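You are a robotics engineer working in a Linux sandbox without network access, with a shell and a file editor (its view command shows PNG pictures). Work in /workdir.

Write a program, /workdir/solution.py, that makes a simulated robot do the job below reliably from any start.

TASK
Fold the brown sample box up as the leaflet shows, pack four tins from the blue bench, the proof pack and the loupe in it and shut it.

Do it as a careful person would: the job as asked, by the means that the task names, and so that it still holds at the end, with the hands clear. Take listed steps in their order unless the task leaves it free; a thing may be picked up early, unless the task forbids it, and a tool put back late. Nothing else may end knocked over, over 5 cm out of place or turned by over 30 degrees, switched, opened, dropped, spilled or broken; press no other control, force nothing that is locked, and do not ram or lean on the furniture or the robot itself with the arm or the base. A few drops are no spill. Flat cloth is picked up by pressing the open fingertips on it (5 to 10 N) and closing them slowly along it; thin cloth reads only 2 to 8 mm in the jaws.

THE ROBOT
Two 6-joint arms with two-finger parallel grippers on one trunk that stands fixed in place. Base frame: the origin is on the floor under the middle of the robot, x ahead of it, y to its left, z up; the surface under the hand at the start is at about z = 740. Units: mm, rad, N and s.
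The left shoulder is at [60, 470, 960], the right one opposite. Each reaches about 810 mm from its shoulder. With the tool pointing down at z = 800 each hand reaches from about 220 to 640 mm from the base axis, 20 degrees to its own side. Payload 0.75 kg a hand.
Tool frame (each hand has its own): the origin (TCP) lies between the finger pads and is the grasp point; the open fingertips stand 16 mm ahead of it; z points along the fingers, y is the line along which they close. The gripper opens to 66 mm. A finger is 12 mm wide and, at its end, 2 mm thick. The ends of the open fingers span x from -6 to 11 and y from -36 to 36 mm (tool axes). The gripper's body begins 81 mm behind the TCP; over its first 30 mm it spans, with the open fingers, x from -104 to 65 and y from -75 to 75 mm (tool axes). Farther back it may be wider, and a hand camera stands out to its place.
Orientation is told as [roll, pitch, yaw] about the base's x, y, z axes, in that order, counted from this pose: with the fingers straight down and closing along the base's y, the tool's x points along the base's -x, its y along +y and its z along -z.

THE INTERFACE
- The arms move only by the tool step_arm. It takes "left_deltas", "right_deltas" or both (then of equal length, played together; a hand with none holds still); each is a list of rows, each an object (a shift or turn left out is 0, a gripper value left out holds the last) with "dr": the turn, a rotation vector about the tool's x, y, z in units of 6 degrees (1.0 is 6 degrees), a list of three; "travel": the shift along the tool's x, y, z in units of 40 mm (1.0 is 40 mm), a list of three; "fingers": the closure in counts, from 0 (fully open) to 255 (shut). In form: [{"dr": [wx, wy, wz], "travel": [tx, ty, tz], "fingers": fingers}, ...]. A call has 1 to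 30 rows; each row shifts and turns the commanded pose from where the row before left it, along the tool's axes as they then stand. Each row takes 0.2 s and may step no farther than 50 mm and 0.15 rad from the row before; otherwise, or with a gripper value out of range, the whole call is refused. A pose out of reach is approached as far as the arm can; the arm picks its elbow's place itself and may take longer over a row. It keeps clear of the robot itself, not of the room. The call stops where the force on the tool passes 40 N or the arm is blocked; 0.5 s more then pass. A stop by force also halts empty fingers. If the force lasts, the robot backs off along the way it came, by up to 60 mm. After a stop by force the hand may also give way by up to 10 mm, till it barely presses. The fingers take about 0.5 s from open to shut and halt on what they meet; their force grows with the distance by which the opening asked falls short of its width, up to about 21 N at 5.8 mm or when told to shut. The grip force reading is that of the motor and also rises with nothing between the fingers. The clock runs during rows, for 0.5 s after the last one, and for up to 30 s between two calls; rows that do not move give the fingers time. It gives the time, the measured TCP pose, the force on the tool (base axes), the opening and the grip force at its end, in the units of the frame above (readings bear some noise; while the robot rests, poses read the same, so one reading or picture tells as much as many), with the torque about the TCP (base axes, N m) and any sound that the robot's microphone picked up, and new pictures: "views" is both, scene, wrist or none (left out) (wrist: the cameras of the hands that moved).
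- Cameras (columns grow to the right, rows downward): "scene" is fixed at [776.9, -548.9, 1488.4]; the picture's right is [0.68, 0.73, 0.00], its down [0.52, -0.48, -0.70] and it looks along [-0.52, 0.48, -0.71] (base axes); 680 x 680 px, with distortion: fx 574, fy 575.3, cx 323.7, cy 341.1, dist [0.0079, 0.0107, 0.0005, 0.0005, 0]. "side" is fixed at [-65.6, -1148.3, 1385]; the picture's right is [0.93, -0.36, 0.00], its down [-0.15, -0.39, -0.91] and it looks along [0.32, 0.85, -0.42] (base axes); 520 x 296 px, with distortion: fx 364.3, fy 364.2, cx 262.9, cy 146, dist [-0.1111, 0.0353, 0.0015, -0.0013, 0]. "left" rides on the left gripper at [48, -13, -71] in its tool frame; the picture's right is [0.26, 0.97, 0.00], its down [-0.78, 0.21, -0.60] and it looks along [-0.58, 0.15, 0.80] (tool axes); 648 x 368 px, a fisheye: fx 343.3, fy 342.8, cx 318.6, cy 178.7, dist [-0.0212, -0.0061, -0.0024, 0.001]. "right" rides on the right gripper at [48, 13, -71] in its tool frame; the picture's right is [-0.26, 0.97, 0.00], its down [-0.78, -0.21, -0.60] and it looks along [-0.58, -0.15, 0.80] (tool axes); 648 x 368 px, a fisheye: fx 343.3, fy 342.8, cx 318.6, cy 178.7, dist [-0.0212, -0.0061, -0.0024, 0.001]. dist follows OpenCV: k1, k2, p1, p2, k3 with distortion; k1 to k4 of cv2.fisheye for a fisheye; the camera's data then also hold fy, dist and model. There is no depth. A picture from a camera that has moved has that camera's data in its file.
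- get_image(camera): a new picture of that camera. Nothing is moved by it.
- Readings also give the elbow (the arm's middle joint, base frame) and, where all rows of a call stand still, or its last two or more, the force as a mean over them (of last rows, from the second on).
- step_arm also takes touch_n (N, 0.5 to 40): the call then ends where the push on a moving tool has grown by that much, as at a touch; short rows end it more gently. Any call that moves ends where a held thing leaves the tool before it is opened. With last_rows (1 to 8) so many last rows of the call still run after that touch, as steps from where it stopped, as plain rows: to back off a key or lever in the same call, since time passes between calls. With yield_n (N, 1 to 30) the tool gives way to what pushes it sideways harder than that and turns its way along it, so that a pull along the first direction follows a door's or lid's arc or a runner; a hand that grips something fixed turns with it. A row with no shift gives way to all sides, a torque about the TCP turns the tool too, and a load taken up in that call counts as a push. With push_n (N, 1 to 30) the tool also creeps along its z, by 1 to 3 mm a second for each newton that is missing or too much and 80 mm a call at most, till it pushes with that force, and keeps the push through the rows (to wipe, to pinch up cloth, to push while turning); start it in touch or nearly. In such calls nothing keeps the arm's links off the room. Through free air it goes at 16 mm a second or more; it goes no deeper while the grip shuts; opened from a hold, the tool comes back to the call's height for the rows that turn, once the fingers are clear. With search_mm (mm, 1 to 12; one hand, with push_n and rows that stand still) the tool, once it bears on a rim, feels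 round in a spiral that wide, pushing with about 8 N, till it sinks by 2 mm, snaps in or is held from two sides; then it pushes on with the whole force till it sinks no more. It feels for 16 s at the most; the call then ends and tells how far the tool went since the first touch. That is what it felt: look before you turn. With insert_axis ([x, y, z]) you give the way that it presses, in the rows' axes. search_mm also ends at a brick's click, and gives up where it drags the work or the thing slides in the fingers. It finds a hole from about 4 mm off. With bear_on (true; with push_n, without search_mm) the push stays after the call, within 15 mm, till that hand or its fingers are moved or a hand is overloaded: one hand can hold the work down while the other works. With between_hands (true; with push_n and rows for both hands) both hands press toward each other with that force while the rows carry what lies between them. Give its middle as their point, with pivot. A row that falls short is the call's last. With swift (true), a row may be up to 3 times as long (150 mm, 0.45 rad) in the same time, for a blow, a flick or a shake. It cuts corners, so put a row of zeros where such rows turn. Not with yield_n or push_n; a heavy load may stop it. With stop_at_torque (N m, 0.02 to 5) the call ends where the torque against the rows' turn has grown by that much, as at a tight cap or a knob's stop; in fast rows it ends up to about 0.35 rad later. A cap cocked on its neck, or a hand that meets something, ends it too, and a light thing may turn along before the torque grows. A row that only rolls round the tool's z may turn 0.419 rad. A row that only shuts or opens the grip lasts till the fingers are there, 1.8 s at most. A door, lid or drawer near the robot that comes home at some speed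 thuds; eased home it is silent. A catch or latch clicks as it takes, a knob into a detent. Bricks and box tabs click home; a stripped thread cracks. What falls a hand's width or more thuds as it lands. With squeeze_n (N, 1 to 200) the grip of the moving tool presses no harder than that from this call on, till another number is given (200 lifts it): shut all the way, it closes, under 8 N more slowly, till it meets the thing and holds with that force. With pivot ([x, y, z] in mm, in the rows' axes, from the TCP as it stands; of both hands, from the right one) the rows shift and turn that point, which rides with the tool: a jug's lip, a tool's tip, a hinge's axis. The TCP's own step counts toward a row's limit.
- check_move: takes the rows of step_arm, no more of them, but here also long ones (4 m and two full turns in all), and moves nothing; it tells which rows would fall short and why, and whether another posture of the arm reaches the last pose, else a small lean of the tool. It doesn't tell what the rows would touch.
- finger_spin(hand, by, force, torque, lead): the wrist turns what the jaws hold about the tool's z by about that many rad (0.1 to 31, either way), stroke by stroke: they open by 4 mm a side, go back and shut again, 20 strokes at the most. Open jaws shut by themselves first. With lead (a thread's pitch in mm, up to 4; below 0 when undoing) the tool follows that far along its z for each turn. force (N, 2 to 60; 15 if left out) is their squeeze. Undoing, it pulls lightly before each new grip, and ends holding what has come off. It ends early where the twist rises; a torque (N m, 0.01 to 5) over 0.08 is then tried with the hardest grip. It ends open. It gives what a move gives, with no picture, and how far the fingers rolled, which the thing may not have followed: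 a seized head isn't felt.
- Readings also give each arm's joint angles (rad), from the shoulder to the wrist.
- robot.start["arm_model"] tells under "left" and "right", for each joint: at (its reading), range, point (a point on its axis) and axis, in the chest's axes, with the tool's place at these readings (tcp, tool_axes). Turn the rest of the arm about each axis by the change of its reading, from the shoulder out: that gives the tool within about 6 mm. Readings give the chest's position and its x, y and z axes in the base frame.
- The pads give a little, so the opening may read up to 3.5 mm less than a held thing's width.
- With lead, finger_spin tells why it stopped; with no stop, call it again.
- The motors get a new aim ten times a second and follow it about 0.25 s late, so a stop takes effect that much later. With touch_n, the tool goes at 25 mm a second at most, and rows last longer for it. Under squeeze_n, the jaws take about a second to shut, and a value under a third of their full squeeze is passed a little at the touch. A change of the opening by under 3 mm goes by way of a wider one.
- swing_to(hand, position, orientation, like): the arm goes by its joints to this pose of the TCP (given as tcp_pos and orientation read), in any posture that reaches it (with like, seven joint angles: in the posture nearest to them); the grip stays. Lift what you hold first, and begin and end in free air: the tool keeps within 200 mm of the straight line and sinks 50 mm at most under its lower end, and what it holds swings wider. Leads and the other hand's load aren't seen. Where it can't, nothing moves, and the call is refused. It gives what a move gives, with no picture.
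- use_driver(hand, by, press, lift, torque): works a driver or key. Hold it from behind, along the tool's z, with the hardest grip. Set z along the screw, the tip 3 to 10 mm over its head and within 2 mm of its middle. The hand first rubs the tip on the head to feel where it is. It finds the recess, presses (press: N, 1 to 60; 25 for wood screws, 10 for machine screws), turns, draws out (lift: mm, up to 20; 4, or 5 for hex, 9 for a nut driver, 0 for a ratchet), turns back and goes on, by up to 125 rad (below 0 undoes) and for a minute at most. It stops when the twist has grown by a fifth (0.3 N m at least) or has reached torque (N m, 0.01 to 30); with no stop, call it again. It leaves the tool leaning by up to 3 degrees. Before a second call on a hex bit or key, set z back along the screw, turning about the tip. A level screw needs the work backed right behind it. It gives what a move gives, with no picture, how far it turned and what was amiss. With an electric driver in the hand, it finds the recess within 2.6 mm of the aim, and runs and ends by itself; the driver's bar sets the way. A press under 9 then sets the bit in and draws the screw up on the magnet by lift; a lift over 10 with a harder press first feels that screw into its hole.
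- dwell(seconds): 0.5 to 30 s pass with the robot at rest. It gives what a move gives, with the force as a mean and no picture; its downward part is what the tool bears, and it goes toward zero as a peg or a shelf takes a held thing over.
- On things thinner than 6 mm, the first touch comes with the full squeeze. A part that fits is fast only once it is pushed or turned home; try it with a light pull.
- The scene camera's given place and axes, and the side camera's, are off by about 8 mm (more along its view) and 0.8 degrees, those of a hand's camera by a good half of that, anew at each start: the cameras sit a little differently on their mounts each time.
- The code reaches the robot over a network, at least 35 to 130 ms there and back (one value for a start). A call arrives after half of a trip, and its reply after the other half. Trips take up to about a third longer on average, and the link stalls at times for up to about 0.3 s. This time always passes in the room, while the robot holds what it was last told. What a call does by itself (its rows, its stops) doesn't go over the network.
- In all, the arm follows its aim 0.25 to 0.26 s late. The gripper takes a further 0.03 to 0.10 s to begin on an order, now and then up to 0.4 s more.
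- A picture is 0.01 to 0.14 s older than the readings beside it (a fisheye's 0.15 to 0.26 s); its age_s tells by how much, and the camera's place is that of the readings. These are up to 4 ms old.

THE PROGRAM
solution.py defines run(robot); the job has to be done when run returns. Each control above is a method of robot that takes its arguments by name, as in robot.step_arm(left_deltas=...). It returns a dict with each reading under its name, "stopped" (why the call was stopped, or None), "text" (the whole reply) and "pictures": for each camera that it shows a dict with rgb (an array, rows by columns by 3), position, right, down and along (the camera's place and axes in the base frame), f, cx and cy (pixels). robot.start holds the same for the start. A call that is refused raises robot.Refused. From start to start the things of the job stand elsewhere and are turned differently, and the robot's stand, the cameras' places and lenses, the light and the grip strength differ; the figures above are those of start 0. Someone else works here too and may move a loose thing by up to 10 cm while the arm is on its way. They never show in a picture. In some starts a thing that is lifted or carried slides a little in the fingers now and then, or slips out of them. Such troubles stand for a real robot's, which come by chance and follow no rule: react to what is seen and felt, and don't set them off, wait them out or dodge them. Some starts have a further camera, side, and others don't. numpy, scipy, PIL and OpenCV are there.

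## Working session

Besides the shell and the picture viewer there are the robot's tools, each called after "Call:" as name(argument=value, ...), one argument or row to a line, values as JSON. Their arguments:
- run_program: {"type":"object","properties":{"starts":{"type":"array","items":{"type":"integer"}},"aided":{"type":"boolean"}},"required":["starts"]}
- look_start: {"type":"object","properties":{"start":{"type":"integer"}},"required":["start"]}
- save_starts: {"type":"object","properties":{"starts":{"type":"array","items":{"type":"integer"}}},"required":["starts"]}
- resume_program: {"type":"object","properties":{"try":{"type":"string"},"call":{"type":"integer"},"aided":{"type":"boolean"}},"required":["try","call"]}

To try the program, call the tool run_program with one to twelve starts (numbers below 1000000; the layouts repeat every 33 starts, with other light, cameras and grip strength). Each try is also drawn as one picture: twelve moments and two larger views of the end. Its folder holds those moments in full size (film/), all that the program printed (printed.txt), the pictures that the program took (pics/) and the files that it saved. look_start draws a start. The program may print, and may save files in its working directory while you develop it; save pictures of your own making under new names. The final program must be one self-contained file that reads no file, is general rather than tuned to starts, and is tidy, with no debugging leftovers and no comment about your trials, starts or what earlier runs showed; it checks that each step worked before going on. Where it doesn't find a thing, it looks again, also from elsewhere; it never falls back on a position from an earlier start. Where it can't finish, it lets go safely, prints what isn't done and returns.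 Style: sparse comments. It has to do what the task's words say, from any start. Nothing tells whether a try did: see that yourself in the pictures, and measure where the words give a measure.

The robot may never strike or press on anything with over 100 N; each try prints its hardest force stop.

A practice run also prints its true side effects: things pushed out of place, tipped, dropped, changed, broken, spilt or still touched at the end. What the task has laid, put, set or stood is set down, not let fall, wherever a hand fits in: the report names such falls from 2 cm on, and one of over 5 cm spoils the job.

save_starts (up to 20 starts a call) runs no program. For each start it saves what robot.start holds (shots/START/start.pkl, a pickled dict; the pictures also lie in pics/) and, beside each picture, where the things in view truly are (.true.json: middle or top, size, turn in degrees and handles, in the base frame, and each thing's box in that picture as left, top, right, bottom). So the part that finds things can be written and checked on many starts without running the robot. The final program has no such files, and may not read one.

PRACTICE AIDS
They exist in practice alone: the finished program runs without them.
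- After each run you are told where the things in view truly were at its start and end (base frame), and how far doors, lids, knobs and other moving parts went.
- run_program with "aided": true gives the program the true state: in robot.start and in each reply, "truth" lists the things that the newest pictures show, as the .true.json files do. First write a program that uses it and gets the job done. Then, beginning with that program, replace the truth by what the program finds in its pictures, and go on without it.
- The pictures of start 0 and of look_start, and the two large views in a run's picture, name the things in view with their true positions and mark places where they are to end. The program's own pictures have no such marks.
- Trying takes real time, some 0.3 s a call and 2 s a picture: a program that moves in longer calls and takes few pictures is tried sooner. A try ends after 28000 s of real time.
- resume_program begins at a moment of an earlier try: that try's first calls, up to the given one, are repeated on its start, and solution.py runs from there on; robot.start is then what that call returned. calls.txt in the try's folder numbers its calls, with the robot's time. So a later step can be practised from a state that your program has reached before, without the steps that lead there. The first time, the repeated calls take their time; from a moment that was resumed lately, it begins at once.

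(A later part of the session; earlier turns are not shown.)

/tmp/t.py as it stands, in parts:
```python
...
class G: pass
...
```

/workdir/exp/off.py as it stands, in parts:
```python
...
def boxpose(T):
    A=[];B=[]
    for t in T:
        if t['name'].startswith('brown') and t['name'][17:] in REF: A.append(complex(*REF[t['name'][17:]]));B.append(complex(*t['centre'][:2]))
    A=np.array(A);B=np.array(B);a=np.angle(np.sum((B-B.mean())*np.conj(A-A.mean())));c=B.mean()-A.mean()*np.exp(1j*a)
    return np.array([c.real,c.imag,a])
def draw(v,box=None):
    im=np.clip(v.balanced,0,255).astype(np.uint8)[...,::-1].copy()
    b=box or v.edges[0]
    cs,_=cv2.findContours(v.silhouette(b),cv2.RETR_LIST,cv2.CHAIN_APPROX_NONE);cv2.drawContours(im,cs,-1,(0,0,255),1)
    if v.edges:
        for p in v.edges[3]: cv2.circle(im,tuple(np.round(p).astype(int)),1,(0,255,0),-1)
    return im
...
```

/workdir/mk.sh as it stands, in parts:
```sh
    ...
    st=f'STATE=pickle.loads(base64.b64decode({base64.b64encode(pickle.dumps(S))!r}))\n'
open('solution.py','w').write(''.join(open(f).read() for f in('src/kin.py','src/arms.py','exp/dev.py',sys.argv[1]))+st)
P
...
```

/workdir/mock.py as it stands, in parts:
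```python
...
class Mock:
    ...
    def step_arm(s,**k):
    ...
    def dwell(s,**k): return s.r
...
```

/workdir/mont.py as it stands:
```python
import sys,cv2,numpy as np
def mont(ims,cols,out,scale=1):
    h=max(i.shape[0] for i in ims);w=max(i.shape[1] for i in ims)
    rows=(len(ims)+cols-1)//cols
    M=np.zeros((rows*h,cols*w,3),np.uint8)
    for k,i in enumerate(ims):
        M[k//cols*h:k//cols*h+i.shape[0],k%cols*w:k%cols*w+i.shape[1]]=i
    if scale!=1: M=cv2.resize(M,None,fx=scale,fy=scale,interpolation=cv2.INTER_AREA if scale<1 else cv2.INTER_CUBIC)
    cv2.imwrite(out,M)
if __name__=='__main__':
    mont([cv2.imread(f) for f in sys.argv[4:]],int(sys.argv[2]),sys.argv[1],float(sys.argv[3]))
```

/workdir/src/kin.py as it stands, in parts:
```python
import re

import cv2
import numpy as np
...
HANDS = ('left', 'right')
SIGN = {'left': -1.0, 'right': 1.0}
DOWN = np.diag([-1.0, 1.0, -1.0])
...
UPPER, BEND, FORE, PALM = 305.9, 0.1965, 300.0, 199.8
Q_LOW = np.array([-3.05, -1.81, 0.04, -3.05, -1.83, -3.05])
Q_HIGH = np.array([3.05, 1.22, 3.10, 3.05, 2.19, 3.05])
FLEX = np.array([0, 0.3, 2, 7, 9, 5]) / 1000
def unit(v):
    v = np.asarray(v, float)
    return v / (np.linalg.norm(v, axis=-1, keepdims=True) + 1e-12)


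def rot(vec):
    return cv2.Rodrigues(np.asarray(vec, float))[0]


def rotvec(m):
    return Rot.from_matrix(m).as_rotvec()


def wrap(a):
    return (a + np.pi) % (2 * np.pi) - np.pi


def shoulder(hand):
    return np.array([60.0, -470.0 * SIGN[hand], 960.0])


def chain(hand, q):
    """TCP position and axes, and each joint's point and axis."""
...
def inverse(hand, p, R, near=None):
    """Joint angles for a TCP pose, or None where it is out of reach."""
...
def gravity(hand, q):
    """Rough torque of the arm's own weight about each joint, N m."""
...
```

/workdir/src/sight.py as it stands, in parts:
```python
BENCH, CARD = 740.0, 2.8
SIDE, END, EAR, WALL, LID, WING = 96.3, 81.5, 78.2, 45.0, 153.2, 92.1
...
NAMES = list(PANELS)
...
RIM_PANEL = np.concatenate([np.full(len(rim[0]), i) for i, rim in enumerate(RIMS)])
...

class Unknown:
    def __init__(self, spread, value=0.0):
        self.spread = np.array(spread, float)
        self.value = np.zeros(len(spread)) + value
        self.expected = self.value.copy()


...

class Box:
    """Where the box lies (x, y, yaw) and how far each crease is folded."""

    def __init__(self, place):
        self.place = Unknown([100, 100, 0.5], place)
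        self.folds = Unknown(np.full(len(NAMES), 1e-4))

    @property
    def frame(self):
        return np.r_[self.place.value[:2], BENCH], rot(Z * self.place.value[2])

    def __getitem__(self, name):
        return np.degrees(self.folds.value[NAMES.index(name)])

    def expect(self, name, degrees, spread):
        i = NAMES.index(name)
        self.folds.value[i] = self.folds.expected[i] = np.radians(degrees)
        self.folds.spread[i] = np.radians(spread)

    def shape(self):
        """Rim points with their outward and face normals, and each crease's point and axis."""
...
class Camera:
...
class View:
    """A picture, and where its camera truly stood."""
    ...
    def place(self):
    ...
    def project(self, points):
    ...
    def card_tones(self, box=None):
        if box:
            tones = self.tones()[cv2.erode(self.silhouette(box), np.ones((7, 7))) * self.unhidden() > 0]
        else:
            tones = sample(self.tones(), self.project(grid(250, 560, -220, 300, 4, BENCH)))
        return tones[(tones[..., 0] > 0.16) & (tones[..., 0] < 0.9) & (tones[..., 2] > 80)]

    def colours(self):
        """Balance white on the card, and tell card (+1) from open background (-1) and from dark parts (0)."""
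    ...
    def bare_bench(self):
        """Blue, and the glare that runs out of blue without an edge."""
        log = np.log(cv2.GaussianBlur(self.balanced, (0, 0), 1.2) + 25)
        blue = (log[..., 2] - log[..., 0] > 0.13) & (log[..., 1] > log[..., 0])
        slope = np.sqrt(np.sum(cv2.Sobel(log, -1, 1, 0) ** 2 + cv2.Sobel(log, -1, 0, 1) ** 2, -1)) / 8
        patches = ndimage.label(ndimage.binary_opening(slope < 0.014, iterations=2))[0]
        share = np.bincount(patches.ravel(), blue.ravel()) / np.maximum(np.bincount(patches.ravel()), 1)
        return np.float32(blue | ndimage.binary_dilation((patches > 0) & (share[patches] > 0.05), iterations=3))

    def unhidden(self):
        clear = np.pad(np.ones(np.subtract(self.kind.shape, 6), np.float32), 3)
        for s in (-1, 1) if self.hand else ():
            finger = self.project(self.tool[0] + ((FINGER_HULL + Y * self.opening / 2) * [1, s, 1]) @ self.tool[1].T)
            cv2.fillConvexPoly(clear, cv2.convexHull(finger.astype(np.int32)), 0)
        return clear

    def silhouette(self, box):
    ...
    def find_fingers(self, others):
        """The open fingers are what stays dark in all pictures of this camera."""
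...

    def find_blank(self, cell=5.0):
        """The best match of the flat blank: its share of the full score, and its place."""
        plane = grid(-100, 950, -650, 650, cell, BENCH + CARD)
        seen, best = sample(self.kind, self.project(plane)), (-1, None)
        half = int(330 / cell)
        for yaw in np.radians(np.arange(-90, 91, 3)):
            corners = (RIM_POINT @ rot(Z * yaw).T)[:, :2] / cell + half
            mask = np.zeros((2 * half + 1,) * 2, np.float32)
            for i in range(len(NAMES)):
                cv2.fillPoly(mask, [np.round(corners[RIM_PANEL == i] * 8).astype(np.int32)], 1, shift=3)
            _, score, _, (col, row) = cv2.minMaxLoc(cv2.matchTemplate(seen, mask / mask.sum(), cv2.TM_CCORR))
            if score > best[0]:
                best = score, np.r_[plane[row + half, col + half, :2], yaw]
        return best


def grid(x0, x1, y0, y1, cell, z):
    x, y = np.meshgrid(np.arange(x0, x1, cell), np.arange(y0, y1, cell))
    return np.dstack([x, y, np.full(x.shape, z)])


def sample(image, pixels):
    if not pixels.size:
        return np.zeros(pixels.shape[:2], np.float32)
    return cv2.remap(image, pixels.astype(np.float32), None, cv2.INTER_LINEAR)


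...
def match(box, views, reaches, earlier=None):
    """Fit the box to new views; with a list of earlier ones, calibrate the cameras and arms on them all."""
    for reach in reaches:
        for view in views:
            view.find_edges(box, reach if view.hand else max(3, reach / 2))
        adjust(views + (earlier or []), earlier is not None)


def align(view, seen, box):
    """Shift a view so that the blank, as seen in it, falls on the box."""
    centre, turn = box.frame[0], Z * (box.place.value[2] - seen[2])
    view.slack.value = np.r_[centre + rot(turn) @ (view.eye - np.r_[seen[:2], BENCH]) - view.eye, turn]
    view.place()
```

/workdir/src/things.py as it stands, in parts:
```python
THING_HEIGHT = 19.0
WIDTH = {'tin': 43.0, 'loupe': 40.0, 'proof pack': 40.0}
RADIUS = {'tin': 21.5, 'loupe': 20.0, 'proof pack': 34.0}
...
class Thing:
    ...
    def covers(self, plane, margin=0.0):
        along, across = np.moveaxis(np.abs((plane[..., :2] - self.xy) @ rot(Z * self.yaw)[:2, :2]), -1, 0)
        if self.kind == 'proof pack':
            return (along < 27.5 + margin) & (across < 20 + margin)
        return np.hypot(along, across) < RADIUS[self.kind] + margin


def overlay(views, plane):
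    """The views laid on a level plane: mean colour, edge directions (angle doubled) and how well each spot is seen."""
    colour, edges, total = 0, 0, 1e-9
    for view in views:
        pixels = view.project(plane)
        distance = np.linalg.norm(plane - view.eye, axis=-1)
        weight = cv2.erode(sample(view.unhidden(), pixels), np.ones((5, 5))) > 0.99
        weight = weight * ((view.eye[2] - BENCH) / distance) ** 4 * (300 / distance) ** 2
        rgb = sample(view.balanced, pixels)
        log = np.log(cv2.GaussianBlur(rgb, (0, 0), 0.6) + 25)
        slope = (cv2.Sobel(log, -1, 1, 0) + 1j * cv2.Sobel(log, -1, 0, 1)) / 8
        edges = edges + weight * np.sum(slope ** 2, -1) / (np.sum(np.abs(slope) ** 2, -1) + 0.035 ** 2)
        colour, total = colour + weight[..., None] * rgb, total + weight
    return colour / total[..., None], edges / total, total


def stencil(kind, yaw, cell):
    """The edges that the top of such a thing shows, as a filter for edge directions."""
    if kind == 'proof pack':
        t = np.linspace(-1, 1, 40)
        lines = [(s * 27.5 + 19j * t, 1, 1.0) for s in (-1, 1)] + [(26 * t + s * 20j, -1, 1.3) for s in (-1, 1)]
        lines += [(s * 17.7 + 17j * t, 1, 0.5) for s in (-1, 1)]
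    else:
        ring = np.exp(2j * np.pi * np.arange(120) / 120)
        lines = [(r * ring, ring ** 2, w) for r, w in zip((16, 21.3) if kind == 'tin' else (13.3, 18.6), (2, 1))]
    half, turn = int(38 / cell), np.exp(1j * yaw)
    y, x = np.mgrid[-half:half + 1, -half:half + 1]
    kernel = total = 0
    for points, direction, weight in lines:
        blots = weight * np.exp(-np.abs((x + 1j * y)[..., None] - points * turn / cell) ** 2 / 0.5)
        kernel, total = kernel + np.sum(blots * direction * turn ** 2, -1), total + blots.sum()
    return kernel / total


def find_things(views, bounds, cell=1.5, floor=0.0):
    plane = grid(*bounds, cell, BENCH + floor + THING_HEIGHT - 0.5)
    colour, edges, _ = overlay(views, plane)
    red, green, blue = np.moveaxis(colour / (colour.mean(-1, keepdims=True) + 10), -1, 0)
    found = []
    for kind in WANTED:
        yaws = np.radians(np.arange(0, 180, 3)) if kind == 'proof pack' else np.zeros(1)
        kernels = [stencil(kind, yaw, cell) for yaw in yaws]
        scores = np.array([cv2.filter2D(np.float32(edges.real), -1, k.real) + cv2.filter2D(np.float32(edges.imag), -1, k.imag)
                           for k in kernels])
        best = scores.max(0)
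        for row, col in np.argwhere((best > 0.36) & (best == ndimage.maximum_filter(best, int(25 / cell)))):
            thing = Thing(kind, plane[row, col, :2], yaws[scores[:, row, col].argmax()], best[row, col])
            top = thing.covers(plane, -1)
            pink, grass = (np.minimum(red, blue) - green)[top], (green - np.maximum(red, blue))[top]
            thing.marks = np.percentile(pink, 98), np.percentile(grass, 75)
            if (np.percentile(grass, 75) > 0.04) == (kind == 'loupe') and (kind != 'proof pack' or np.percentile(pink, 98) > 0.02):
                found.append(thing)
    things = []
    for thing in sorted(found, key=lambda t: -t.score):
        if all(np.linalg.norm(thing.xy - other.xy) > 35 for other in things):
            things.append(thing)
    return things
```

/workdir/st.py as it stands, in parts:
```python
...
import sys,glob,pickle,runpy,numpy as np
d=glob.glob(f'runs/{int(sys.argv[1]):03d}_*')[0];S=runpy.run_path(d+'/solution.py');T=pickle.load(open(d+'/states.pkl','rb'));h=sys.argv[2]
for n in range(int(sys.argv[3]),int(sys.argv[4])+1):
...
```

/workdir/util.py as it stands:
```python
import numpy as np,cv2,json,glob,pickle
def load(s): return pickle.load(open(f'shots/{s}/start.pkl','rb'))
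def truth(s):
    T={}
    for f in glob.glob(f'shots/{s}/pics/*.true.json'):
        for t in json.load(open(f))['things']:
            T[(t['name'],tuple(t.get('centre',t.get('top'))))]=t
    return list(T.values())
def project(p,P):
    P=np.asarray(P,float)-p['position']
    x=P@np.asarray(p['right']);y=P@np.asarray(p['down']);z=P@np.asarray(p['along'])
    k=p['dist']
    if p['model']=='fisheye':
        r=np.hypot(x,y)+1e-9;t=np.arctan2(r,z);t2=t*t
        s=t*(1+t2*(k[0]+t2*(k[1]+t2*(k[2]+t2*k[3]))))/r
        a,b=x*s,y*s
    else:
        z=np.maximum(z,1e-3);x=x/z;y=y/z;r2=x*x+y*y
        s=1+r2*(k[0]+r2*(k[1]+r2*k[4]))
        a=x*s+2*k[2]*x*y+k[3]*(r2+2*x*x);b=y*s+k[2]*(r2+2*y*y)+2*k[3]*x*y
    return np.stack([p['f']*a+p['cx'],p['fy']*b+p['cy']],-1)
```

View /workdir/view/a.png

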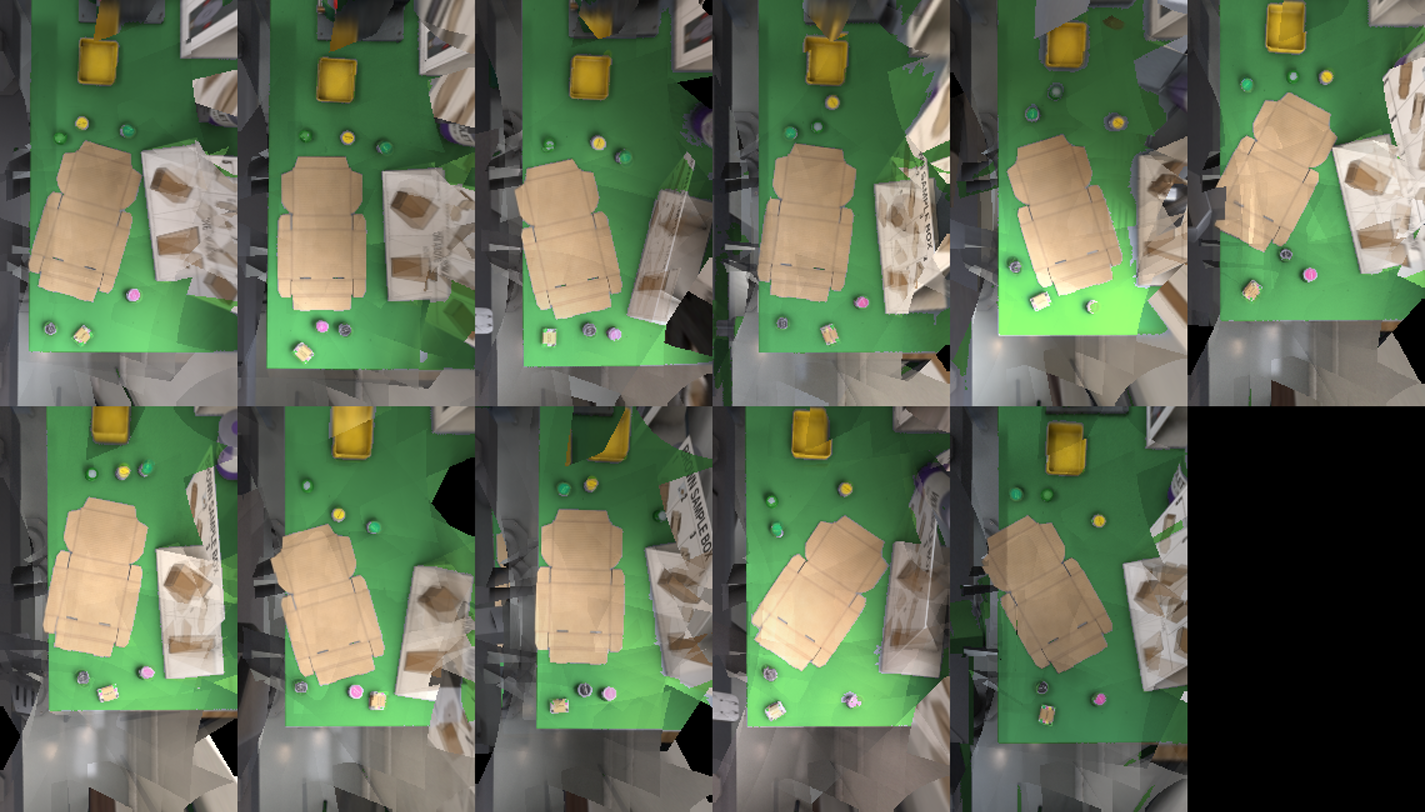

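```bash
cd /workdir && cp src/arms.py old/arms_v1.py && cat > src/arms.py <<'P'


STIFFNESS = np.array([43.0, 230, 230, 78, 45, 10])
SAG = np.array([0, 2.0, 2.5, 6, 10, 0]) / 1000
LAG = np.array([2.4, 3.4, 6.2, 3.7, 2.7, 2.5]) / 1000
LAG_BY_LOAD = np.array([0, 1.35, 0, 0, 0, 0]) / 1000
TIP = np.array([2.5, 0.0, 16.0])
OPEN = 66.0


class Trouble(Exception):
    pass


def require(condition, complaint):
    if not condition:
        raise Trouble(complaint)


def pointing(ahead, tilt=0.0, out=Y, lean=0.0):
    """Fingers down, the camera facing 'ahead' and the fingers tilted that way, the hand leaning over to 'out'."""
    ahead = unit(ahead)
    return (rot(np.cross(Z, unit(out)) * np.radians(lean)) @ rot(np.cross(ahead, Z) * np.radians(tilt))
            @ np.c_[-ahead, np.cross(Z, ahead), -Z])


def axes_of(fingers, jaws):
    fingers = unit(fingers)
    jaws = unit(jaws - fingers * (jaws @ fingers))
    return np.c_[np.cross(jaws, fingers), jaws, fingers]


def blend(a, b, t):
    return a[0] + (b[0] - a[0]) * t, a[1] @ rot(rotvec(a[1].T @ b[1]) * t)


def strides(a, b, step, turn):
    return max(np.linalg.norm(b[0] - a[0]) / step, np.linalg.norm(rotvec(a[1].T @ b[1])) / turn)


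def line(a, b, step=25.0, turn=0.11):
    count = int(strides(a, b, step, turn)) + 1
    return [blend(a, b, (i + 1) / count) for i in range(count)]


def reachable(hand, pose):
    q = inverse(hand, *pose)
    return q is not None and (q > Q_LOW + [0, 0, 0.55, 0.6, 2.1, 0.1]).all() and (q < Q_HIGH - 0.1).all()


class Arm:
    """One arm: 'aim' is what its motors were told, 'goal' the true pose that is meant, 'want' the push to exert."""

    def __init__(self, name, reply):
        self.name = name
        self.joints = Unknown([0.02, 0.008, 0.008, 0.025, 0.03, 0.03])
        self.read(reply)
        self.asked = self.opening
        self.halted()
        self.rest()

    def halted(self):
        q = inverse(self.name, *self.seen, near=self.q)
        q = self.q if q is None else q
        self.aim = chain(self.name, q - SAG * gravity(self.name, q))[:2]
        self.push, self.stale = np.zeros(3), True

    def read(self, reply):
        self.seen = (np.array(reply[self.name + '_tcp_pos']),
                     Rot.from_euler('xyz', reply[self.name + '_orientation']).as_matrix() @ DOWN)
        self.q = np.delete(reply[self.name + '_joint angles'], 2)
        self.opening = reply[self.name + '_opening']

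    def rest(self):
        self.goal, self.q_goal = self.pose, self.q + self.joints.value
        self.lead, self.trim, self.push, self.want = np.zeros(6), np.zeros(3), np.zeros(3), np.zeros(3)

    @property
    def pose(self):
        p, R = chain(self.name, self.q + self.joints.value + FLEX * gravity(self.name, self.q))[:2]
        return p + self.seen[0] - chain(self.name, self.q)[0], R

    def angles(self, pose, near=None):
        q = inverse(self.name, pose[0] + self.trim, pose[1], near)
        require(q is not None and (q > Q_LOW).all() and (q < Q_HIGH).all(), f'the {self.name} arm cannot reach there')
        return q

    def row(self, pose, opening=None):
        """The row that brings the soft joints to this pose, in spite of sag and friction."""
        change = self.want - self.push
        self.push = self.push + change * min(1, 3 / (np.linalg.norm(change) + 1e-9))
        q = self.angles(pose, self.q_goal)
        load = gravity(self.name, q)
        self.lead = np.clip(self.lead + (q - self.q_goal) / 0.002, -1, 1)
        points, axes = chain(self.name, q)[2:]
        torque = np.cross(axes, pose[0] + pose[1] @ TIP - points) @ self.push / 1000
        aim = chain(self.name, q - self.joints.value - (SAG + FLEX) * load + torque / STIFFNESS
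                    + self.lead * (LAG + LAG_BY_LOAD * np.abs(load)))[:2]
        p, R = blend(self.aim, aim, 1 / max(1, strides(self.aim, aim, 49, 0.148)))
        row = {'travel': (self.aim[1].T @ (p - self.aim[0]) / 40).tolist(),
               'dr': (rotvec(self.aim[1].T @ R) / np.radians(6)).tolist()}
        if opening is not None and abs(opening - self.asked) > 3.2:
            self.asked = opening
            row['fingers'] = float(np.clip(255 * (1 - opening / OPEN), 0, 255))
        self.aim, self.goal, self.q_goal, self.stale = (p, R), pose, q, False
        return row


class Rig:
    def __init__(self, robot):
        self.robot = robot
        self.arms = {hand: Arm(hand, robot.start) for hand in HANDS}
        self.reply, self.heard = robot.start, ''

    def take(self, reply):
        self.reply = reply
        self.heard += str(reply.get('heard') or '')
        for arm in self.arms.values():
            arm.read(reply)

    def wait(self, seconds):
        if seconds:
            self.take(self.robot.dwell(seconds=seconds))

    def send(self, paths, openings, views):
        before = [dict(vars(arm)) for arm in self.arms.values()]
        try:
            call = {'views': views} if views else {}
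            for hand, arm in self.arms.items():
                if hand in paths:
                    call[hand + '_deltas'] = [arm.row(*each) for each in zip(paths[hand], openings)]
                elif arm.stale or not np.allclose(arm.push, arm.want):
                    call[hand + '_deltas'] = [arm.row(arm.goal) for _ in openings]
            self.take(self.robot.step_arm(**call))
        except (Trouble, self.robot.Refused) as refusal:
            for arm, state in zip(self.arms.values(), before):
                vars(arm).update(state)
            raise Trouble(str(refusal))
        stop = self.reply['stopped'] or ' '.join(key for key in self.reply if 'out of reach' in key)
        if stop:
            for arm in self.arms.values():
                arm.halted()
        return stop

    def follow(self, paths, opening=None, hold=0, views=None, carrying=False):
        """Play one pose a row for each hand named."""
        count = max(len(path) for path in paths.values()) + hold
        paths = {hand: path + [path[-1] if path else self.arms[hand].goal] * count for hand, path in paths.items()}
        openings = opening + opening[-1:] * hold if isinstance(opening, list) else [opening] * count
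        first = 0
        while first < count:
            last = min(count, first + 30)
            stop = self.send({hand: path[first:last] for hand, path in paths.items()}, openings[first:last],
                             views if last == count else None)
            require(not stop or 'left the tool' in stop and not carrying, stop)
            played = re.search(r'row (\d+)', stop)
            first = min(first + int(played[1]), count - 1) if played else last

    def move(self, hand, *poses, step=25.0, **options):
        path = [self.arms[hand].goal]
        for pose in poses:
            path += line(path[-1], pose, step)
        self.follow({hand: path[1:]}, **options)

    def together(self, *pairs, step=6.0, **options):
        paths = {hand: [self.arms[hand].goal] for hand in HANDS}
        for pair in pairs:
            legs = [(paths[hand][-1], pose) for hand, pose in zip(HANDS, pair)]
            count = max(len(line(*leg, step)) for leg in legs)
            for hand, leg in zip(HANDS, legs):
                paths[hand] += [blend(*leg, (i + 1) / count) for i in range(count)]
        self.follow({hand: path[1:] for hand, path in paths.items()}, **options)

    def fly(self, poses, **options):
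        """Go through free air, all joints turning evenly."""
        paths = {}
        for hand, pose in poses.items():
            arm = self.arms[hand]
            arm.trim = np.zeros(3)
            ends = arm.q_goal, arm.angles(pose)
            rough = [chain(hand, q)[:2] for q in np.linspace(*ends, 9)]
            count = int(8 * max(strides(a, b, 32, 0.135) for a, b in zip(rough, rough[1:]))) + 2
            paths[hand] = [chain(hand, q)[:2] for q in np.linspace(*ends, count)[1:]]
        self.follow(paths, **options)

    def settle(self, hand):
        arm = self.arms[hand]
        for _ in range(3):
            miss = arm.goal[0] - arm.pose[0]
            if np.linalg.norm(miss) < 1.2:
                return
            arm.trim = np.clip(arm.trim + 0.8 * miss, -8, 8)
            self.move(hand, hold=1)

    def press(self, **forces):
        for hand, force in forces.items():
            self.arms[hand].want = np.zeros(3) + force
        change = max(np.linalg.norm(arm.want - arm.push) for arm in self.arms.values())
        if change > 0.01:
            self.follow({hand: [] for hand in forces}, hold=1 + int(change / 3))
P
python3 - <<'P'
s=open('src/sight.py').read()
u=s[s.index("class Unknown:"):s.index("class Box:")]
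s=s.replace(u,'')
open('src/kin.py','a').write('\n\n'+u.rstrip()+'\n')
s=s.replace("& (log[..., 1] > log[..., 0])\n","& (log[..., 1] > log[..., 0]) & (self.rgb[..., 2] > 60)\n")
old=s[s.index("    def find_blank("):s.index("def grid(")]
s=s.replace(old,'''    def agreement(self, box):
        """How much of the box's silhouette shows card, less what shows open background."""
        return np.sum(self.kind * self.silhouette(box))

    def discord(self, box):
        """Pixels in and just round the box's silhouette that speak against it, and for it."""
        inside = self.silhouette(box)
        around = cv2.dilate(inside, np.ones((13, 13))) - cv2.dilate(inside, np.ones((5, 5)))
        within = cv2.erode(inside, np.ones((5, 5))) - cv2.erode(inside, np.ones((13, 13)))
        votes = np.r_[self.kind[within > 0], -self.kind[around > 0]]
        return np.array([np.sum(votes < 0), np.sum(votes > 0)])


''')
s+='''

def search(box, views, yaws, cell=5.0):
    """Lay the box where its shadow best covers the card that the views show; gives the share covered."""
    plane, half = grid(-200, 1050, -750, 750, cell, BENCH + CARD), int(400 / cell)
    seen = [sample(view.kind, view.project(plane)) for view in views]
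    best = -1, box.place.value.copy()
    for yaw in yaws:
        box.place.value[2], scores, total = yaw, 0, 0
        points = box.shape()[0]
        for view, kind in zip(views, seen):
            shadow = view.eye + (points - view.eye) * (BENCH + CARD - view.eye[2]) / (points[:, 2:] - view.eye[2])
            corners = np.round(((shadow[:, :2] - box.place.value[:2]) / cell + half) * 8).astype(np.int32)
            mask = np.zeros((2 * half + 1,) * 2, np.float32)
            for i in range(len(NAMES)):
                cv2.fillPoly(mask, [corners[RIM_PANEL == i]], 1, shift=3)
            scores, total = scores + cv2.matchTemplate(kind, mask, cv2.TM_CCORR), total + mask.sum()
        _, score, _, (col, row) = cv2.minMaxLoc(scores / total)
        if score > best[0]:
            best = score, np.r_[plane[row + half, col + half, :2], yaw]
    box.lay(best[1])
    return best[0]


def seek(box, views, name, likely, low, high):
    """Take the angle of a crease that suits the views best, or the likely one where they cannot tell."""
    angles, scores = np.r_[likely, np.arange(low, high + 1, 8)], []
    for angle in angles:
        box.expect(name, angle, 6)
        scores.append(sum(view.agreement(box) for view in views) - 1.5 * abs(angle - likely))
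    box.expect(name, angles[np.argmax(scores)], 6)


def misfit(box, views):
    against, in_favour = sum(view.discord(box) for view in views)
    return (against + 50) / (against + in_favour + 50)
'''
s=s.replace('''        self.place = Unknown([100, 100, 0.5], place)
        self.folds = Unknown(np.full(len(NAMES), 1e-4))
''','''        self.folds = Unknown(np.full(len(NAMES), 1e-4))
        self.lay(place)

    def lay(self, place):
        self.place = Unknown([30, 30, 0.15], place)

    def moved(self, place):
        box = Box(place)
        box.folds = self.folds
        return box

    def point(self, at):
        centre, turn = self.frame
        return centre + np.asarray(at, float) @ turn.T
''')
open('src/sight.py','w').write(s)
s=open('src/things.py').read()
s=s.replace("            thing.marks = np.percentile(pink, 98), np.percentile(grass, 75)\n","")
old=s[s.index("def overlay"):s.index("def stencil")]
s=s.replace(old,'''def coverage(view, plane):
    """Where a view shows each spot of a level plane, and how well."""
    pixels, distance = view.project(plane), np.linalg.norm(plane - view.eye, axis=-1)
    seen = cv2.erode(sample(view.unhidden(), pixels), np.ones((5, 5))) > 0.99
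    return pixels, seen * ((view.eye[2] - BENCH) / distance) ** 4 * (300 / distance) ** 2


def overlay(views, plane):
    """The views laid on a level plane: mean colour and edge directions (angle doubled)."""
    colour, edges, total = 0, 0, 1e-9
    for view in views:
        pixels, weight = coverage(view, plane)
        rgb = sample(cv2.GaussianBlur(view.balanced, (0, 0), 140 / (view.eye[2] - BENCH)), pixels)
        weight = weight * (1.02 - cv2.blur(np.float32(sample(view.rgb, pixels).min(-1) > 235), (25, 25))) ** 2
        log = np.log(cv2.GaussianBlur(rgb, (0, 0), 0.6) + 25)
        slope = (cv2.Sobel(log, -1, 1, 0) + 1j * cv2.Sobel(log, -1, 0, 1)) / 8
        edges = edges + weight * np.sum(slope ** 2, -1) / (np.sum(np.abs(slope) ** 2, -1) + 0.035 ** 2)
        colour, total = colour + weight[..., None] * rgb, total + weight
    return colour / total[..., None], edges / total


''').replace("colour, edges, _ = overlay","colour, edges = overlay")
open('src/things.py','w').write(s)
P
cat > src/bench.py <<'P'


CELL, LEVEL = 4.0, 5.0
MAP = grid(100, 860, -640, 680, CELL, BENCH)
STAND_EDGE, STAND_HEIGHT = 185.0, 98.0
GRIP, GRIP_HEIGHT = np.array([2.5, 0.0, 11.0]), 11.0
LIFTS = (12, 28, 58, 85, 115, 150, 190)


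def cells(points):
    col, row = np.moveaxis(np.rint((points[..., :2] - MAP[0, 0, :2]) / CELL).astype(int), -1, 0)
    return np.clip(row, 0, MAP.shape[0] - 1), np.clip(col, 0, MAP.shape[1] - 1)


def distance_to(mask):
    return np.minimum(cv2.distanceTransform(np.uint8(~mask), cv2.DIST_L2, 5), 250) * CELL


def card_height(box):
    points, height = box.shape()[0], np.zeros(MAP.shape[:2])
    for i in range(len(NAMES)):
        rim = points[RIM_PANEL == i]
        face = rim + (rim.mean(0) - rim) * np.linspace(0, 1, 45)[:, None, None]
        np.maximum.at(height, cells(face), face[..., 2] - BENCH + CARD / 2)
    return ndimage.grey_closing(height, 3)


def hand_points(opening):
    """Points on the fingers, the gripper's body and its cameras, in the tool's axes."""
    points = [(2.5 - 0.06 * up + x * (6 + 0.32 * up), s * (opening / 2 + y * min(2 + 0.445 * up, 25)), 16 - up)
              for up in (0, 6, 12, 20, 30, 40, 52, 70) for x in (-1, 0, 1) for y in (0, 1) for s in (-1, 1)]
    points += [(x, y, z) for x in (-30, 28) for y in np.linspace(-75, 75, 7) for z in (-69, -111)]
    points += [(x, y, z) for x, z in ((40, -71), (65, -71), (65, -94), (-55, -89), (-110, -89), (-110, -134))
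               for y in (-35, 0, 35)]
    return np.array(points)


def holding(xy, lift, R):
    return np.r_[xy, BENCH + GRIP_HEIGHT + lift] - R @ GRIP, R


def bulk(R, opening, thing=None):
    """Points of the hand and of the thing in it, from the middle of the thing's underside."""
    points = (hand_points(opening) - GRIP) @ R.T + Z * GRIP_HEIGHT
    if thing is None:
        return points
    ring = np.exp(2j * np.pi * np.arange(24) / 24) * RADIUS[thing.kind]
    length, jaws = unit(np.cross(Z, R[:, 1])), R[:, 1]
    rim = np.outer(np.clip(ring.real, -27.5, 27.5), length) + np.outer(np.clip(ring.imag, -21.5, 21.5), jaws)
    return np.r_[points, rim]


class Bench:
    """Where the bench top is, and how high things stand on it that are no part of the job."""

    def __init__(self, views, box, things):
        votes, total = 0, 1e-9
        for view in views:
            pixels, weight = coverage(view, MAP)
            votes, total = votes + weight * sample(view.bare_bench(), pixels), total + weight
        bare = ndimage.binary_opening(votes / total > 0.3, iterations=2)
        ours = distance_to(card_height(box) > 0) < 14
        for thing in things:
            ours |= thing.covers(MAP, 24)
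        patches = ndimage.label(bare | ours)[0]
        bare &= patches == np.bincount(patches[bare], minlength=2).argmax()
        require(bare.sum() > 2000, 'the blue bench is not in sight')
        self.edge = np.percentile(MAP[0, bare.argmax(1)[bare.sum(1) > 12], 0], 35) - CELL / 2
        hull = cv2.fillConvexPoly(np.zeros(bare.shape, np.uint8), cv2.convexHull(np.argwhere(bare)[:, ::-1]), 1)
        self.inland = distance_to((hull == 0) | (MAP[..., 0] < self.edge))
        taken = ndimage.binary_opening(~bare & ~ours & (self.inland > 10), iterations=2)
        beyond = (MAP[..., 0] > self.edge + 300) & (self.inland <= 10) & (self.inland > 10).any(1)[:, None]
        self.height = np.where(taken | beyond, 22 + 2 * distance_to(~taken & ~beyond), 0)
        self.height[MAP[..., 0] <= STAND_EDGE] = STAND_HEIGHT


class Room:
    """The free room at each height over the bench, between all that stands on it."""

    def __init__(self, bench, box, things):
        height = np.maximum(bench.height, card_height(box))
        for thing in things:
            height = np.maximum(height, thing.covers(MAP) * (THING_HEIGHT + CARD))
        self.inland = bench.inland
        self.gaps = np.array([distance_to(height > max(z, 4.5)) for z in np.arange(0, 300, LEVEL)])

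    def around(self, points):
        level = np.clip((points[..., 2] - BENCH - 2) // LEVEL, 0, len(self.gaps) - 1).astype(int)
        return self.gaps[(level, *cells(points))].min(-1)

    def route(self, hand, thing, R, ends, least=0):
        """A low way, as (xy, lift), for a held thing to the nearest of the cells marked in 'ends'."""
        nodes, points = MAP[::2, ::2], bulk(R, WIDTH[thing.kind], thing)
        wrists = nodes + Z * (GRIP_HEIGHT + 60) - R @ (GRIP + Z * PALM)
        usable = np.linalg.norm(wrists - shoulder(hand), axis=-1) < 597
        lift, open_ = np.full(usable.shape, LIFTS[-1]), usable.copy()
        for height in LIFTS[:-1]:
            fits = np.zeros_like(open_)
            fits[open_] = self.around(nodes[open_][:, None] + points + Z * height) >= 12
            lift[fits], open_ = height, open_ & ~fits
        lift = np.maximum(lift, (least + np.zeros(ends.shape))[::2, ::2])
        toll = 1 + (ndimage.maximum_filter(lift, 3) / 30) ** 3 + 400 * (self.inland[::2, ::2] < 24) + 1e5 * ~usable
        index, links = np.arange(toll.size).reshape(toll.shape), []
        for a, b, length in ((index[1:], index[:-1], 1), (index[:, 1:], index[:, :-1], 1),
                             (index[1:, 1:], index[:-1, :-1], 1.42), (index[1:, :-1], index[:-1, 1:], 1.42)):
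            links.append((length * (toll.flat[a.ravel()] + toll.flat[b.ravel()]), a.ravel(), b.ravel()))
        cost, a, b = map(np.concatenate, zip(*links))
        start = np.linalg.norm(nodes[..., :2] - thing.xy, axis=-1).argmin()
        total, before = dijkstra(sparse.csr_matrix((cost, (a, b)), (toll.size,) * 2), False, start, True)
        total[~ends[::2, ::2].ravel()] = np.inf
        way = [total.argmin()]
        if total[way[0]] > 1e5:
            return None
        while way[-1] != start:
            way.append(before[way[-1]])
        way = way[::-1]
        places = ndimage.uniform_filter1d(nodes.reshape(-1, 3)[way, :2], 3, 0, mode='nearest')
        places[0], places[-1] = thing.xy, nodes.reshape(-1, 3)[way[-1], :2]
        return list(zip(places, ndimage.grey_closing(ndimage.maximum_filter1d(lift.flat[way], 3), 7)))
P
for f in kin arms sight things bench; do cat src/$f.py; done > /tmp/t.py && python3 /tmp/t.py && echo ok
python3 - <<'P'
exec(open('exp/off.py').read().split("if __name__")[0])
import util
for s in range(33):
    T=util.truth(s);b=boxpose(T)
    print(s,(b*[1,1,57.3]).round().astype(int),' '.join('%s(%d,%d)'%(t['name'][0],*t['centre'][:2]) for t in sorted(T,key=lambda t:t.get('centre',[0,0])[1]) if not t['name'].startswith('brown')), 'side' in util.load(s)['pictures'])
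P
```

```text
ok
0 [365 -95 -15] p(374,-395) t(272,-375) t(528,-269) l(298,236) t(504,264) t(366,284) True
1 [ 375 -132    1] p(320,-445) t(449,-370) t(377,-361) t(561,218) t(448,247) l(319,249) True
2 [ 408 -155   12] p(336,-404) t(540,-393) t(461,-379) t(566,175) l(338,214) t(488,224) True
3 [ 401 -100   -7] p(475,-388) t(328,-355) t(575,-290) t(353,257) l(435,276) t(481,353) True
4 [478 -78  17] t(549,-310) p(386,-289) t(306,-177) t(621,284) t(361,309) l(433,379) True
5 [344  69 -27] p(305,-250) t(482,-208) t(412,-143) t(290,405) t(535,429) l(433,431) True
6 [395  62 -11] p(437,-245) t(361,-196) t(554,-180) l(391,459) t(488,460) t(561,471) True
7 [403 -23  16] p(541,-270) t(470,-241) t(304,-222) t(531,291) t(420,329) l(323,421) True
8 [436  38  -1] p(374,-276) t(524,-239) t(450,-227) l(685,339) t(379,419) t(461,431) True
9 [402  24 -34] p(293,-299) t(539,-272) t(278,-181) t(302,278) l(285,373) t(515,409) True
10 [436  19  29] p(404,-308) t(566,-263) t(389,-225) t(565,314) l(406,395) t(309,397) True
11 [426 -23  12] t(391,-278) p(535,-269) t(287,-208) l(561,234) t(501,380) t(336,400) True
12 [403  58  -4] t(346,-216) p(456,-172) t(536,-143) l(518,411) t(356,454) t(455,487) True
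13 [421 -56  17] t(400,-405) t(491,-318) p(287,-257) t(529,277) l(288,303) t(369,352) True
14 [407 -69 -13] p(457,-313) t(374,-312) t(578,-182) l(494,315) t(595,328) t(337,352) True
15 [392 -33  11] p(373,-324) t(380,-249) t(573,-216) t(325,342) l(573,353) t(430,363) True
16 [423 -80  -4] t(369,-359) p(495,-331) t(582,-312) l(588,229) t(335,287) t(467,363) True
17 [ 398 -122   -6] t(610,-427) t(322,-345) p(546,-341) t(513,227) l(424,268) t(359,280) True
18 [ 428 -139   21] t(303,-449) p(469,-414) t(578,-367) t(546,106) l(502,184) t(327,226) True
19 [358  60 -27] t(462,-210) p(366,-188) t(286,-179) t(307,417) l(449,432) t(469,504) True
20 [476 -22  -7] p(530,-261) t(632,-251) t(310,-238) t(391,330) t(496,389) l(389,457) True
21 [460 -37 -10] p(590,-346) t(433,-306) t(618,-253) l(500,316) t(620,338) t(432,351) True
22 [ 356 -171   -8] p(461,-458) t(344,-429) t(472,-370) t(537,209) t(368,218) l(372,307) True
23 [390 -80   3] t(317,-328) p(430,-308) t(562,-249) l(435,285) t(543,310) t(313,316) True
24 [358 -62  -2] t(549,-331) p(386,-320) t(462,-279) t(610,250) l(537,337) t(270,390) True
25 [407 -64  -6] t(531,-332) p(456,-316) t(374,-305) l(348,290) t(551,365) t(430,393) True
26 [440 -27  15] t(435,-344) t(561,-333) p(544,-261) t(585,270) l(369,351) t(475,384) True
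27 [423  84   0] t(374,-194) p(489,-158) t(604,-103) t(580,398) t(420,426) l(578,505) True
28 [497  34 -13] t(582,-286) p(508,-221) t(358,-219) t(355,345) t(507,405) l(357,448) True
29 [403 -76 -11] t(458,-416) p(535,-325) t(344,-304) t(549,276) t(451,294) l(318,310) True
30 [350 -87 -20] p(397,-370) t(287,-341) t(535,-321) l(345,274) t(528,288) t(381,362) True
31 [ 371 -102   37] t(414,-388) p(327,-384) t(586,-280) t(460,196) l(549,306) t(295,361) True
32 [442  84  18] t(583,-209) t(360,-186) p(459,-173) l(538,351) t(589,435) t(373,463) True
```

```bash
cd /workdir && python3 - <<'P'
s=open('src/bench.py').read()
s=s.replace("CELL, LEVEL = 4.0, 5.0\nMAP = grid(100, 860, -640, 680, CELL, BENCH)\n","CELL, LEVEL = 2.0, 5.0\nMAP = grid(100, 860, -640, 680, CELL, BENCH)\nNODES = MAP[::4, ::4]\n")
s=s.replace("np.linspace(0, 1, 45)","np.linspace(0, 1, 70)").replace("grey_closing(height, 3)","grey_closing(height, 4)")
s=s.replace("> 0.3, iterations=2)","> 0.3, iterations=4)").replace("(self.inland > 10), iterations=2)","(self.inland > 10), iterations=5)")
s=s.replace("bare.sum() > 2000","bare.sum() > 8000").replace("bare.sum(1) > 12","bare.sum(1) > 25")
s=s[:s.index("    def route(")]+'''    def fits(self, points, gap, among):
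        fits = np.zeros_like(among)
        fits[among] = self.around(NODES[among][:, None] + points) >= gap
        return fits

    def route(self, hand, thing, R, ends, least=0):
        """A low way, as (xy, lift), for a held thing to the nearest of the nodes marked in 'ends'."""
        points = bulk(R, WIDTH[thing.kind], thing)
        wrists = NODES + Z * (GRIP_HEIGHT + OVER_WALL) - R @ (GRIP + Z * PALM)
        usable = np.linalg.norm(wrists - shoulder(hand), axis=-1) < 600
        lift = np.full(usable.shape, LIFTS[-1])
        for height in LIFTS[:-1]:
            lift[self.fits(points + Z * height, 12, usable & (lift > height))] = height
        lift = np.maximum(lift, least)
        toll = 1 + (ndimage.maximum_filter(lift, 3) / 30) ** 3 + 400 * (self.inland[cells(NODES)] < 24) + 1e5 * ~usable
        index, links = np.arange(toll.size).reshape(toll.shape), []
        for a, b, length in ((index[1:], index[:-1], 1), (index[:, 1:], index[:, :-1], 1),
                             (index[1:, 1:], index[:-1, :-1], 1.42), (index[1:, :-1], index[:-1, 1:], 1.42)):
            links.append((length * (toll.flat[a.ravel()] + toll.flat[b.ravel()]), a.ravel(), b.ravel()))
        cost, a, b = map(np.concatenate, zip(*links))
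        nodes = NODES.reshape(-1, 3)[:, :2]
        start = (np.linalg.norm(nodes - thing.xy, axis=1) + 1e3 * ~usable.ravel()).argmin()
        total, before = dijkstra(sparse.csr_matrix((cost, (a, b)), (toll.size,) * 2), False, start, True)
        way = [np.where(ends.ravel(), total, np.inf).argmin()]
        if not ends.any() or total[way[0]] > 1e5:
            return None
        while way[0] != start:
            way.insert(0, before[way[0]])
        places = ndimage.uniform_filter1d(nodes[way], 3, 0, mode='nearest')
        lifts = ndimage.grey_closing(ndimage.maximum_filter1d(lift.flat[way], 5), 9)
        return [(thing.xy, lifts[0]), *zip(places[2:-1:2], lifts[2:-1:2]), (nodes[way[-1]], lifts[-1])]
'''
s=s.replace("LIFTS = (12, 28, 58, 85, 115, 150, 190)","OVER_WALL = 54\nLIFTS = (12, 28, OVER_WALL, 85, 115, 150, 190)")
open('src/bench.py','w').write(s)
s=open('src/kin.py').read().replace("import re\n","import re\nfrom functools import partial\n",1);open('src/kin.py','w').write(s)
P
cat > src/job.py <<'P'


# Camera stations: x, distance to the hand's own side, height, then heading, tilt and lean in degrees.
LOOKOUT = (360, 290, 235, -105, 10, 0)
PEEK = (290, 30, 190, 0, -15, 0)
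OVER_BLANK = [(330, 200, 290, 0, -20, 0), (330, 60, 190, -10, -5, 10), (290, 70, 100, 10, 0, 0),
              (380, 40, 140, -20, -10, 25), (380, 110, 110, -45, -10, 0), (400, 100, 150, -90, -10, 0),
              (440, 140, 110, -130, 0, 0), (400, 220, 120, -90, 15, 0), (400, 260, 130, -60, -15, -15)]
OVER_THINGS = [(420, 330, 260, 0, -12, 0), (300, 380, 280, 0, -25, 0)]
ELSEWHERE = [(330, 200, 290, 0, -20, 0), (430, 220, 270, -10, -5, 0), (400, 470, 260, -25, -10, 0),
             (330, 380, 250, -90, -25, 0)]
WHOLE_BENCH = (190, 780, -580, 620)

WORK_X, WORK_Y = 368.0, (-10.0, 10.0)
WALL_TOP = np.array([0, -EAR, 48.2])
SLOTS = np.array([(u, v) for u in (-56, 0, 56) for v in (-25, 29)])
SIDES = {-1: 'near', 1: 'far'}


def station(hand, spot):
    x, y, z, heading, tilt, lean = spot
    s = -SIGN[hand]
    return np.array([x, s * y, BENCH + z]), pointing(rot(Z * np.radians(s * heading)) @ X, tilt, Y * s, lean)


def raised(degrees, flat=Y, up=Z):
    return flat * np.cos(np.radians(degrees)) + up * np.sin(np.radians(degrees))


def backed(pose, distance):
    return pose[0] - pose[1][:, 2] * distance, pose[1]


def lifted(pose, distance):
    return pose[0] + Z * distance, pose[1]


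def on_lid(back, lid, along, u=0.0):
    return np.array([u, END, CARD / 2]) + WALL * raised(back) + along * raised(back + lid)


class Worker:
    """What is known of the bench, and the moves that all steps share. Points are given in the box's frame."""

    def __init__(self, robot):
        self.rig = Rig(robot)
        self.arms = self.rig.arms
        self.cameras, self.box, self.bench, self.work = {}, None, None, None
        self.things, self.packed, self.holds = [], [], {}

    def at(self, point, R, tip=TIP):
        R = self.box.frame[1] @ R
        return self.box.point(point) - R @ tip, R

    def guide(self, hand, R, tip=TIP):
        def go(*points, push=None, **options):
            if push is not None:
                self.arms[hand].want = self.box.frame[1] @ (np.zeros(3) + push)
            self.rig.move(hand, *[self.at(point, R, tip) for point in points], **options)
        return go

    def jaw_pose(self, u, v, z, lean, opening, side=1):
        return self.at([u, v, z], pointing(X, 0, Y, lean), TIP + Y * side * opening / 2)

    def jaws(self, hand, keys, u=0.0, side=1, step=5.0, hold=0):
        """Lead the fingertip on one side through keys of (v, z, lean, opening)."""
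        path, openings = [self.arms[hand].goal], [self.arms[hand].asked]
        for key in keys:
            leg = line(path[-1], self.jaw_pose(u, *key, side), step, 0.08)
            path += leg
            openings += list(np.linspace(openings[-1], key[3], len(leg) + 1)[1:])
        self.rig.follow({hand: path[1:]}, openings[1:], hold)

    def clamp(self, hand, thinnest, thickest, what):
        self.rig.move(hand, opening=0, hold=3)
        if self.arms[hand].opening > thickest:
            self.rig.move(hand, hold=2)
        require(thinnest <= self.arms[hand].opening <= thickest, f'{what} is not in the jaws')

    def pin(self, hand, point, force=17, tilt=45, opening=OPEN):
        if self.holds.get(hand) == (*point, opening):
            return
        self.let_go(hand)
        point, R, tip = np.array(point), pointing(Y * SIGN[hand], tilt), TIP + X * 5.5
        self.rig.fly({hand: self.at([*point[:2], 80], R, tip)}, opening=opening)
        go = self.guide(hand, R, tip)
        go(point + Z * 8, step=12)
        self.rig.settle(hand)
        go(point, step=4)
        self.rig.press(**{hand: -Z * force})
        self.holds[hand] = (*point, opening)

    def grab_wall(self):
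        if self.holds.get('right') == 'wall':
            return
        self.let_go('right')
        self.rig.fly({'right': self.at([0, -EAR, 80], pointing(X))}, opening=40)
        self.rig.move('right', self.at([0, -EAR, 15], pointing(X)), step=12)
        self.rig.settle('right')
        self.clamp('right', 5, 13, 'the front wall')
        self.holds['right'] = 'wall'

    def let_go(self, hand):
        hold = self.holds.pop(hand, None)
        if hold:
            self.rig.press(**{hand: 0})
            if hold == 'wall':
                self.rig.move(hand, opening=40, hold=2)
            pose = self.arms[hand].goal
            self.rig.move(hand, lifted(pose, BENCH + 100 - pose[0][2]))

    def retreat(self):
        """Draw both hands out of whatever they are in, the way the fingers point."""
        self.holds = {}
        for hand, arm in self.arms.items():
            arm.rest()
        for hand, arm in self.arms.items():
            self.rig.move(hand, opening=min(OPEN, arm.opening + 14), hold=2)
            if arm.goal[0][2] < BENCH + 200:
                home = unit((shoulder(hand) - arm.goal[0]) * [1, 1, 0])
                p, R = backed(arm.goal, 60)
                up = max(0, BENCH + 200 - p[2])
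                self.rig.move(hand, (p + home * 5, R), (p + home * (5 + up / 5) + Z * up, R), step=15)
            self.rig.fly({hand: station(hand, LOOKOUT)}, opening=OPEN)

    def view(self, name):
        return View(self.cameras[name], self.rig.reply['pictures'][name], self.arms.get(name))

    def look(self, hands, spot, scene=True):
        for hand in hands:
            self.let_go(hand)
        self.rig.fly({hand: station(hand, spot) for hand in hands}, opening=OPEN, hold=2,
                     views='both' if scene else 'wrist')
        return [self.view(name) for name in [*hands] + ['scene'] * scene]

    def locate(self, hands=HANDS, creases=None, spot=LOOKOUT):
        """Find the box anew, with the angles of the creases named as (likely, lowest, highest)."""
        box, views, before = self.box, self.look(hands, spot), self.box.place.value.copy()
        fits = []
        for anywhere in (False, True):
            box.lay(before)
            for name, angles in (creases or {}).items():
                box.expect(name, angles[0], 6)
            if anywhere:
                search(box, views, before[2] + np.radians(np.arange(-45, 46, 3)))
                search(box, views, box.place.value[2] + np.radians(np.arange(-6, 7, 3)))
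            match(box, views, (20, 12))
            for name, angles in (creases or {}).items():
                seek(box, views, name, *angles)
            match(box, views, (12, 6, 3))
            fits.append((misfit(box, views) + 0.02 * anywhere, box.place, copy.deepcopy(box.folds)))
            if fits[0][0] < 0.08:
                break
        error, box.place, box.folds = min(fits, key=lambda fit: fit[0])
        if error > 0.3:
            box.lay(before)
            require(spot != ELSEWHERE[0], 'the box is not in sight')
            return self.locate(HANDS, creases, ELSEWHERE[0])
        return views

    def survey(self):
        """Find the flat blank, learn from it how cameras and arms are off, and map the bench."""
        self.cameras = {hand: Camera(arm.joints) for hand, arm in self.arms.items()} | {'scene': Camera()}
        views = self.look(HANDS, OVER_THINGS[1])
        first = views[-1]
        for hand in HANDS:
            for spot in OVER_BLANK + OVER_THINGS[:1]:
                views += self.look([hand], spot, scene=False)
        views += self.look(HANDS, LOOKOUT)
        require(not has_moved(first, views[-1]), 'the blank was moved meanwhile')
        self.box = calibrate(views)
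        for arm in self.arms.values():
            arm.rest()
        require(misfit(self.box, views) < 0.15, 'the flat blank is not in sight')
        self.things = self.loose(views)
        if self.missing(self.things):
            views += self.scan()
        self.bench = Bench(views, self.box, self.things)
        middle = self.box.point([0, 70, 0])[1] - 70
        self.work = np.array([WORK_X, np.clip(middle, *WORK_Y), 0.0])

    def missing(self, things=()):
        have = [thing.kind for thing in [*things, *self.packed]]
        return [kind for kind, count in WANTED.items() for _ in range(count - have.count(kind))]

    def inside(self, points):
        centre, turn = self.box.frame
        return (np.abs((points[..., :2] - centre[:2]) @ turn[:2, :2]) < [SIDE - 8, END - 8]).all(-1)

    def loose(self, views):
        things = []
        for thing in find_things(views, WHOLE_BENCH):
            on_bench = self.bench is None or self.bench.inland[cells(thing.xy)] > 0
            if on_bench and thing.kind in self.missing(things) and not self.inside(thing.xy):
                things.append(thing)
        return things

    def scan(self):
        views = []
        for spots in (OVER_THINGS + ELSEWHERE[:1], ELSEWHERE[1:]):
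            for spot in spots:
                views += self.look(HANDS, spot, scene=spot == spots[1])
            self.things = self.loose(views)
            if not self.missing(self.things):
                break
        return views


class Carrier(Worker):
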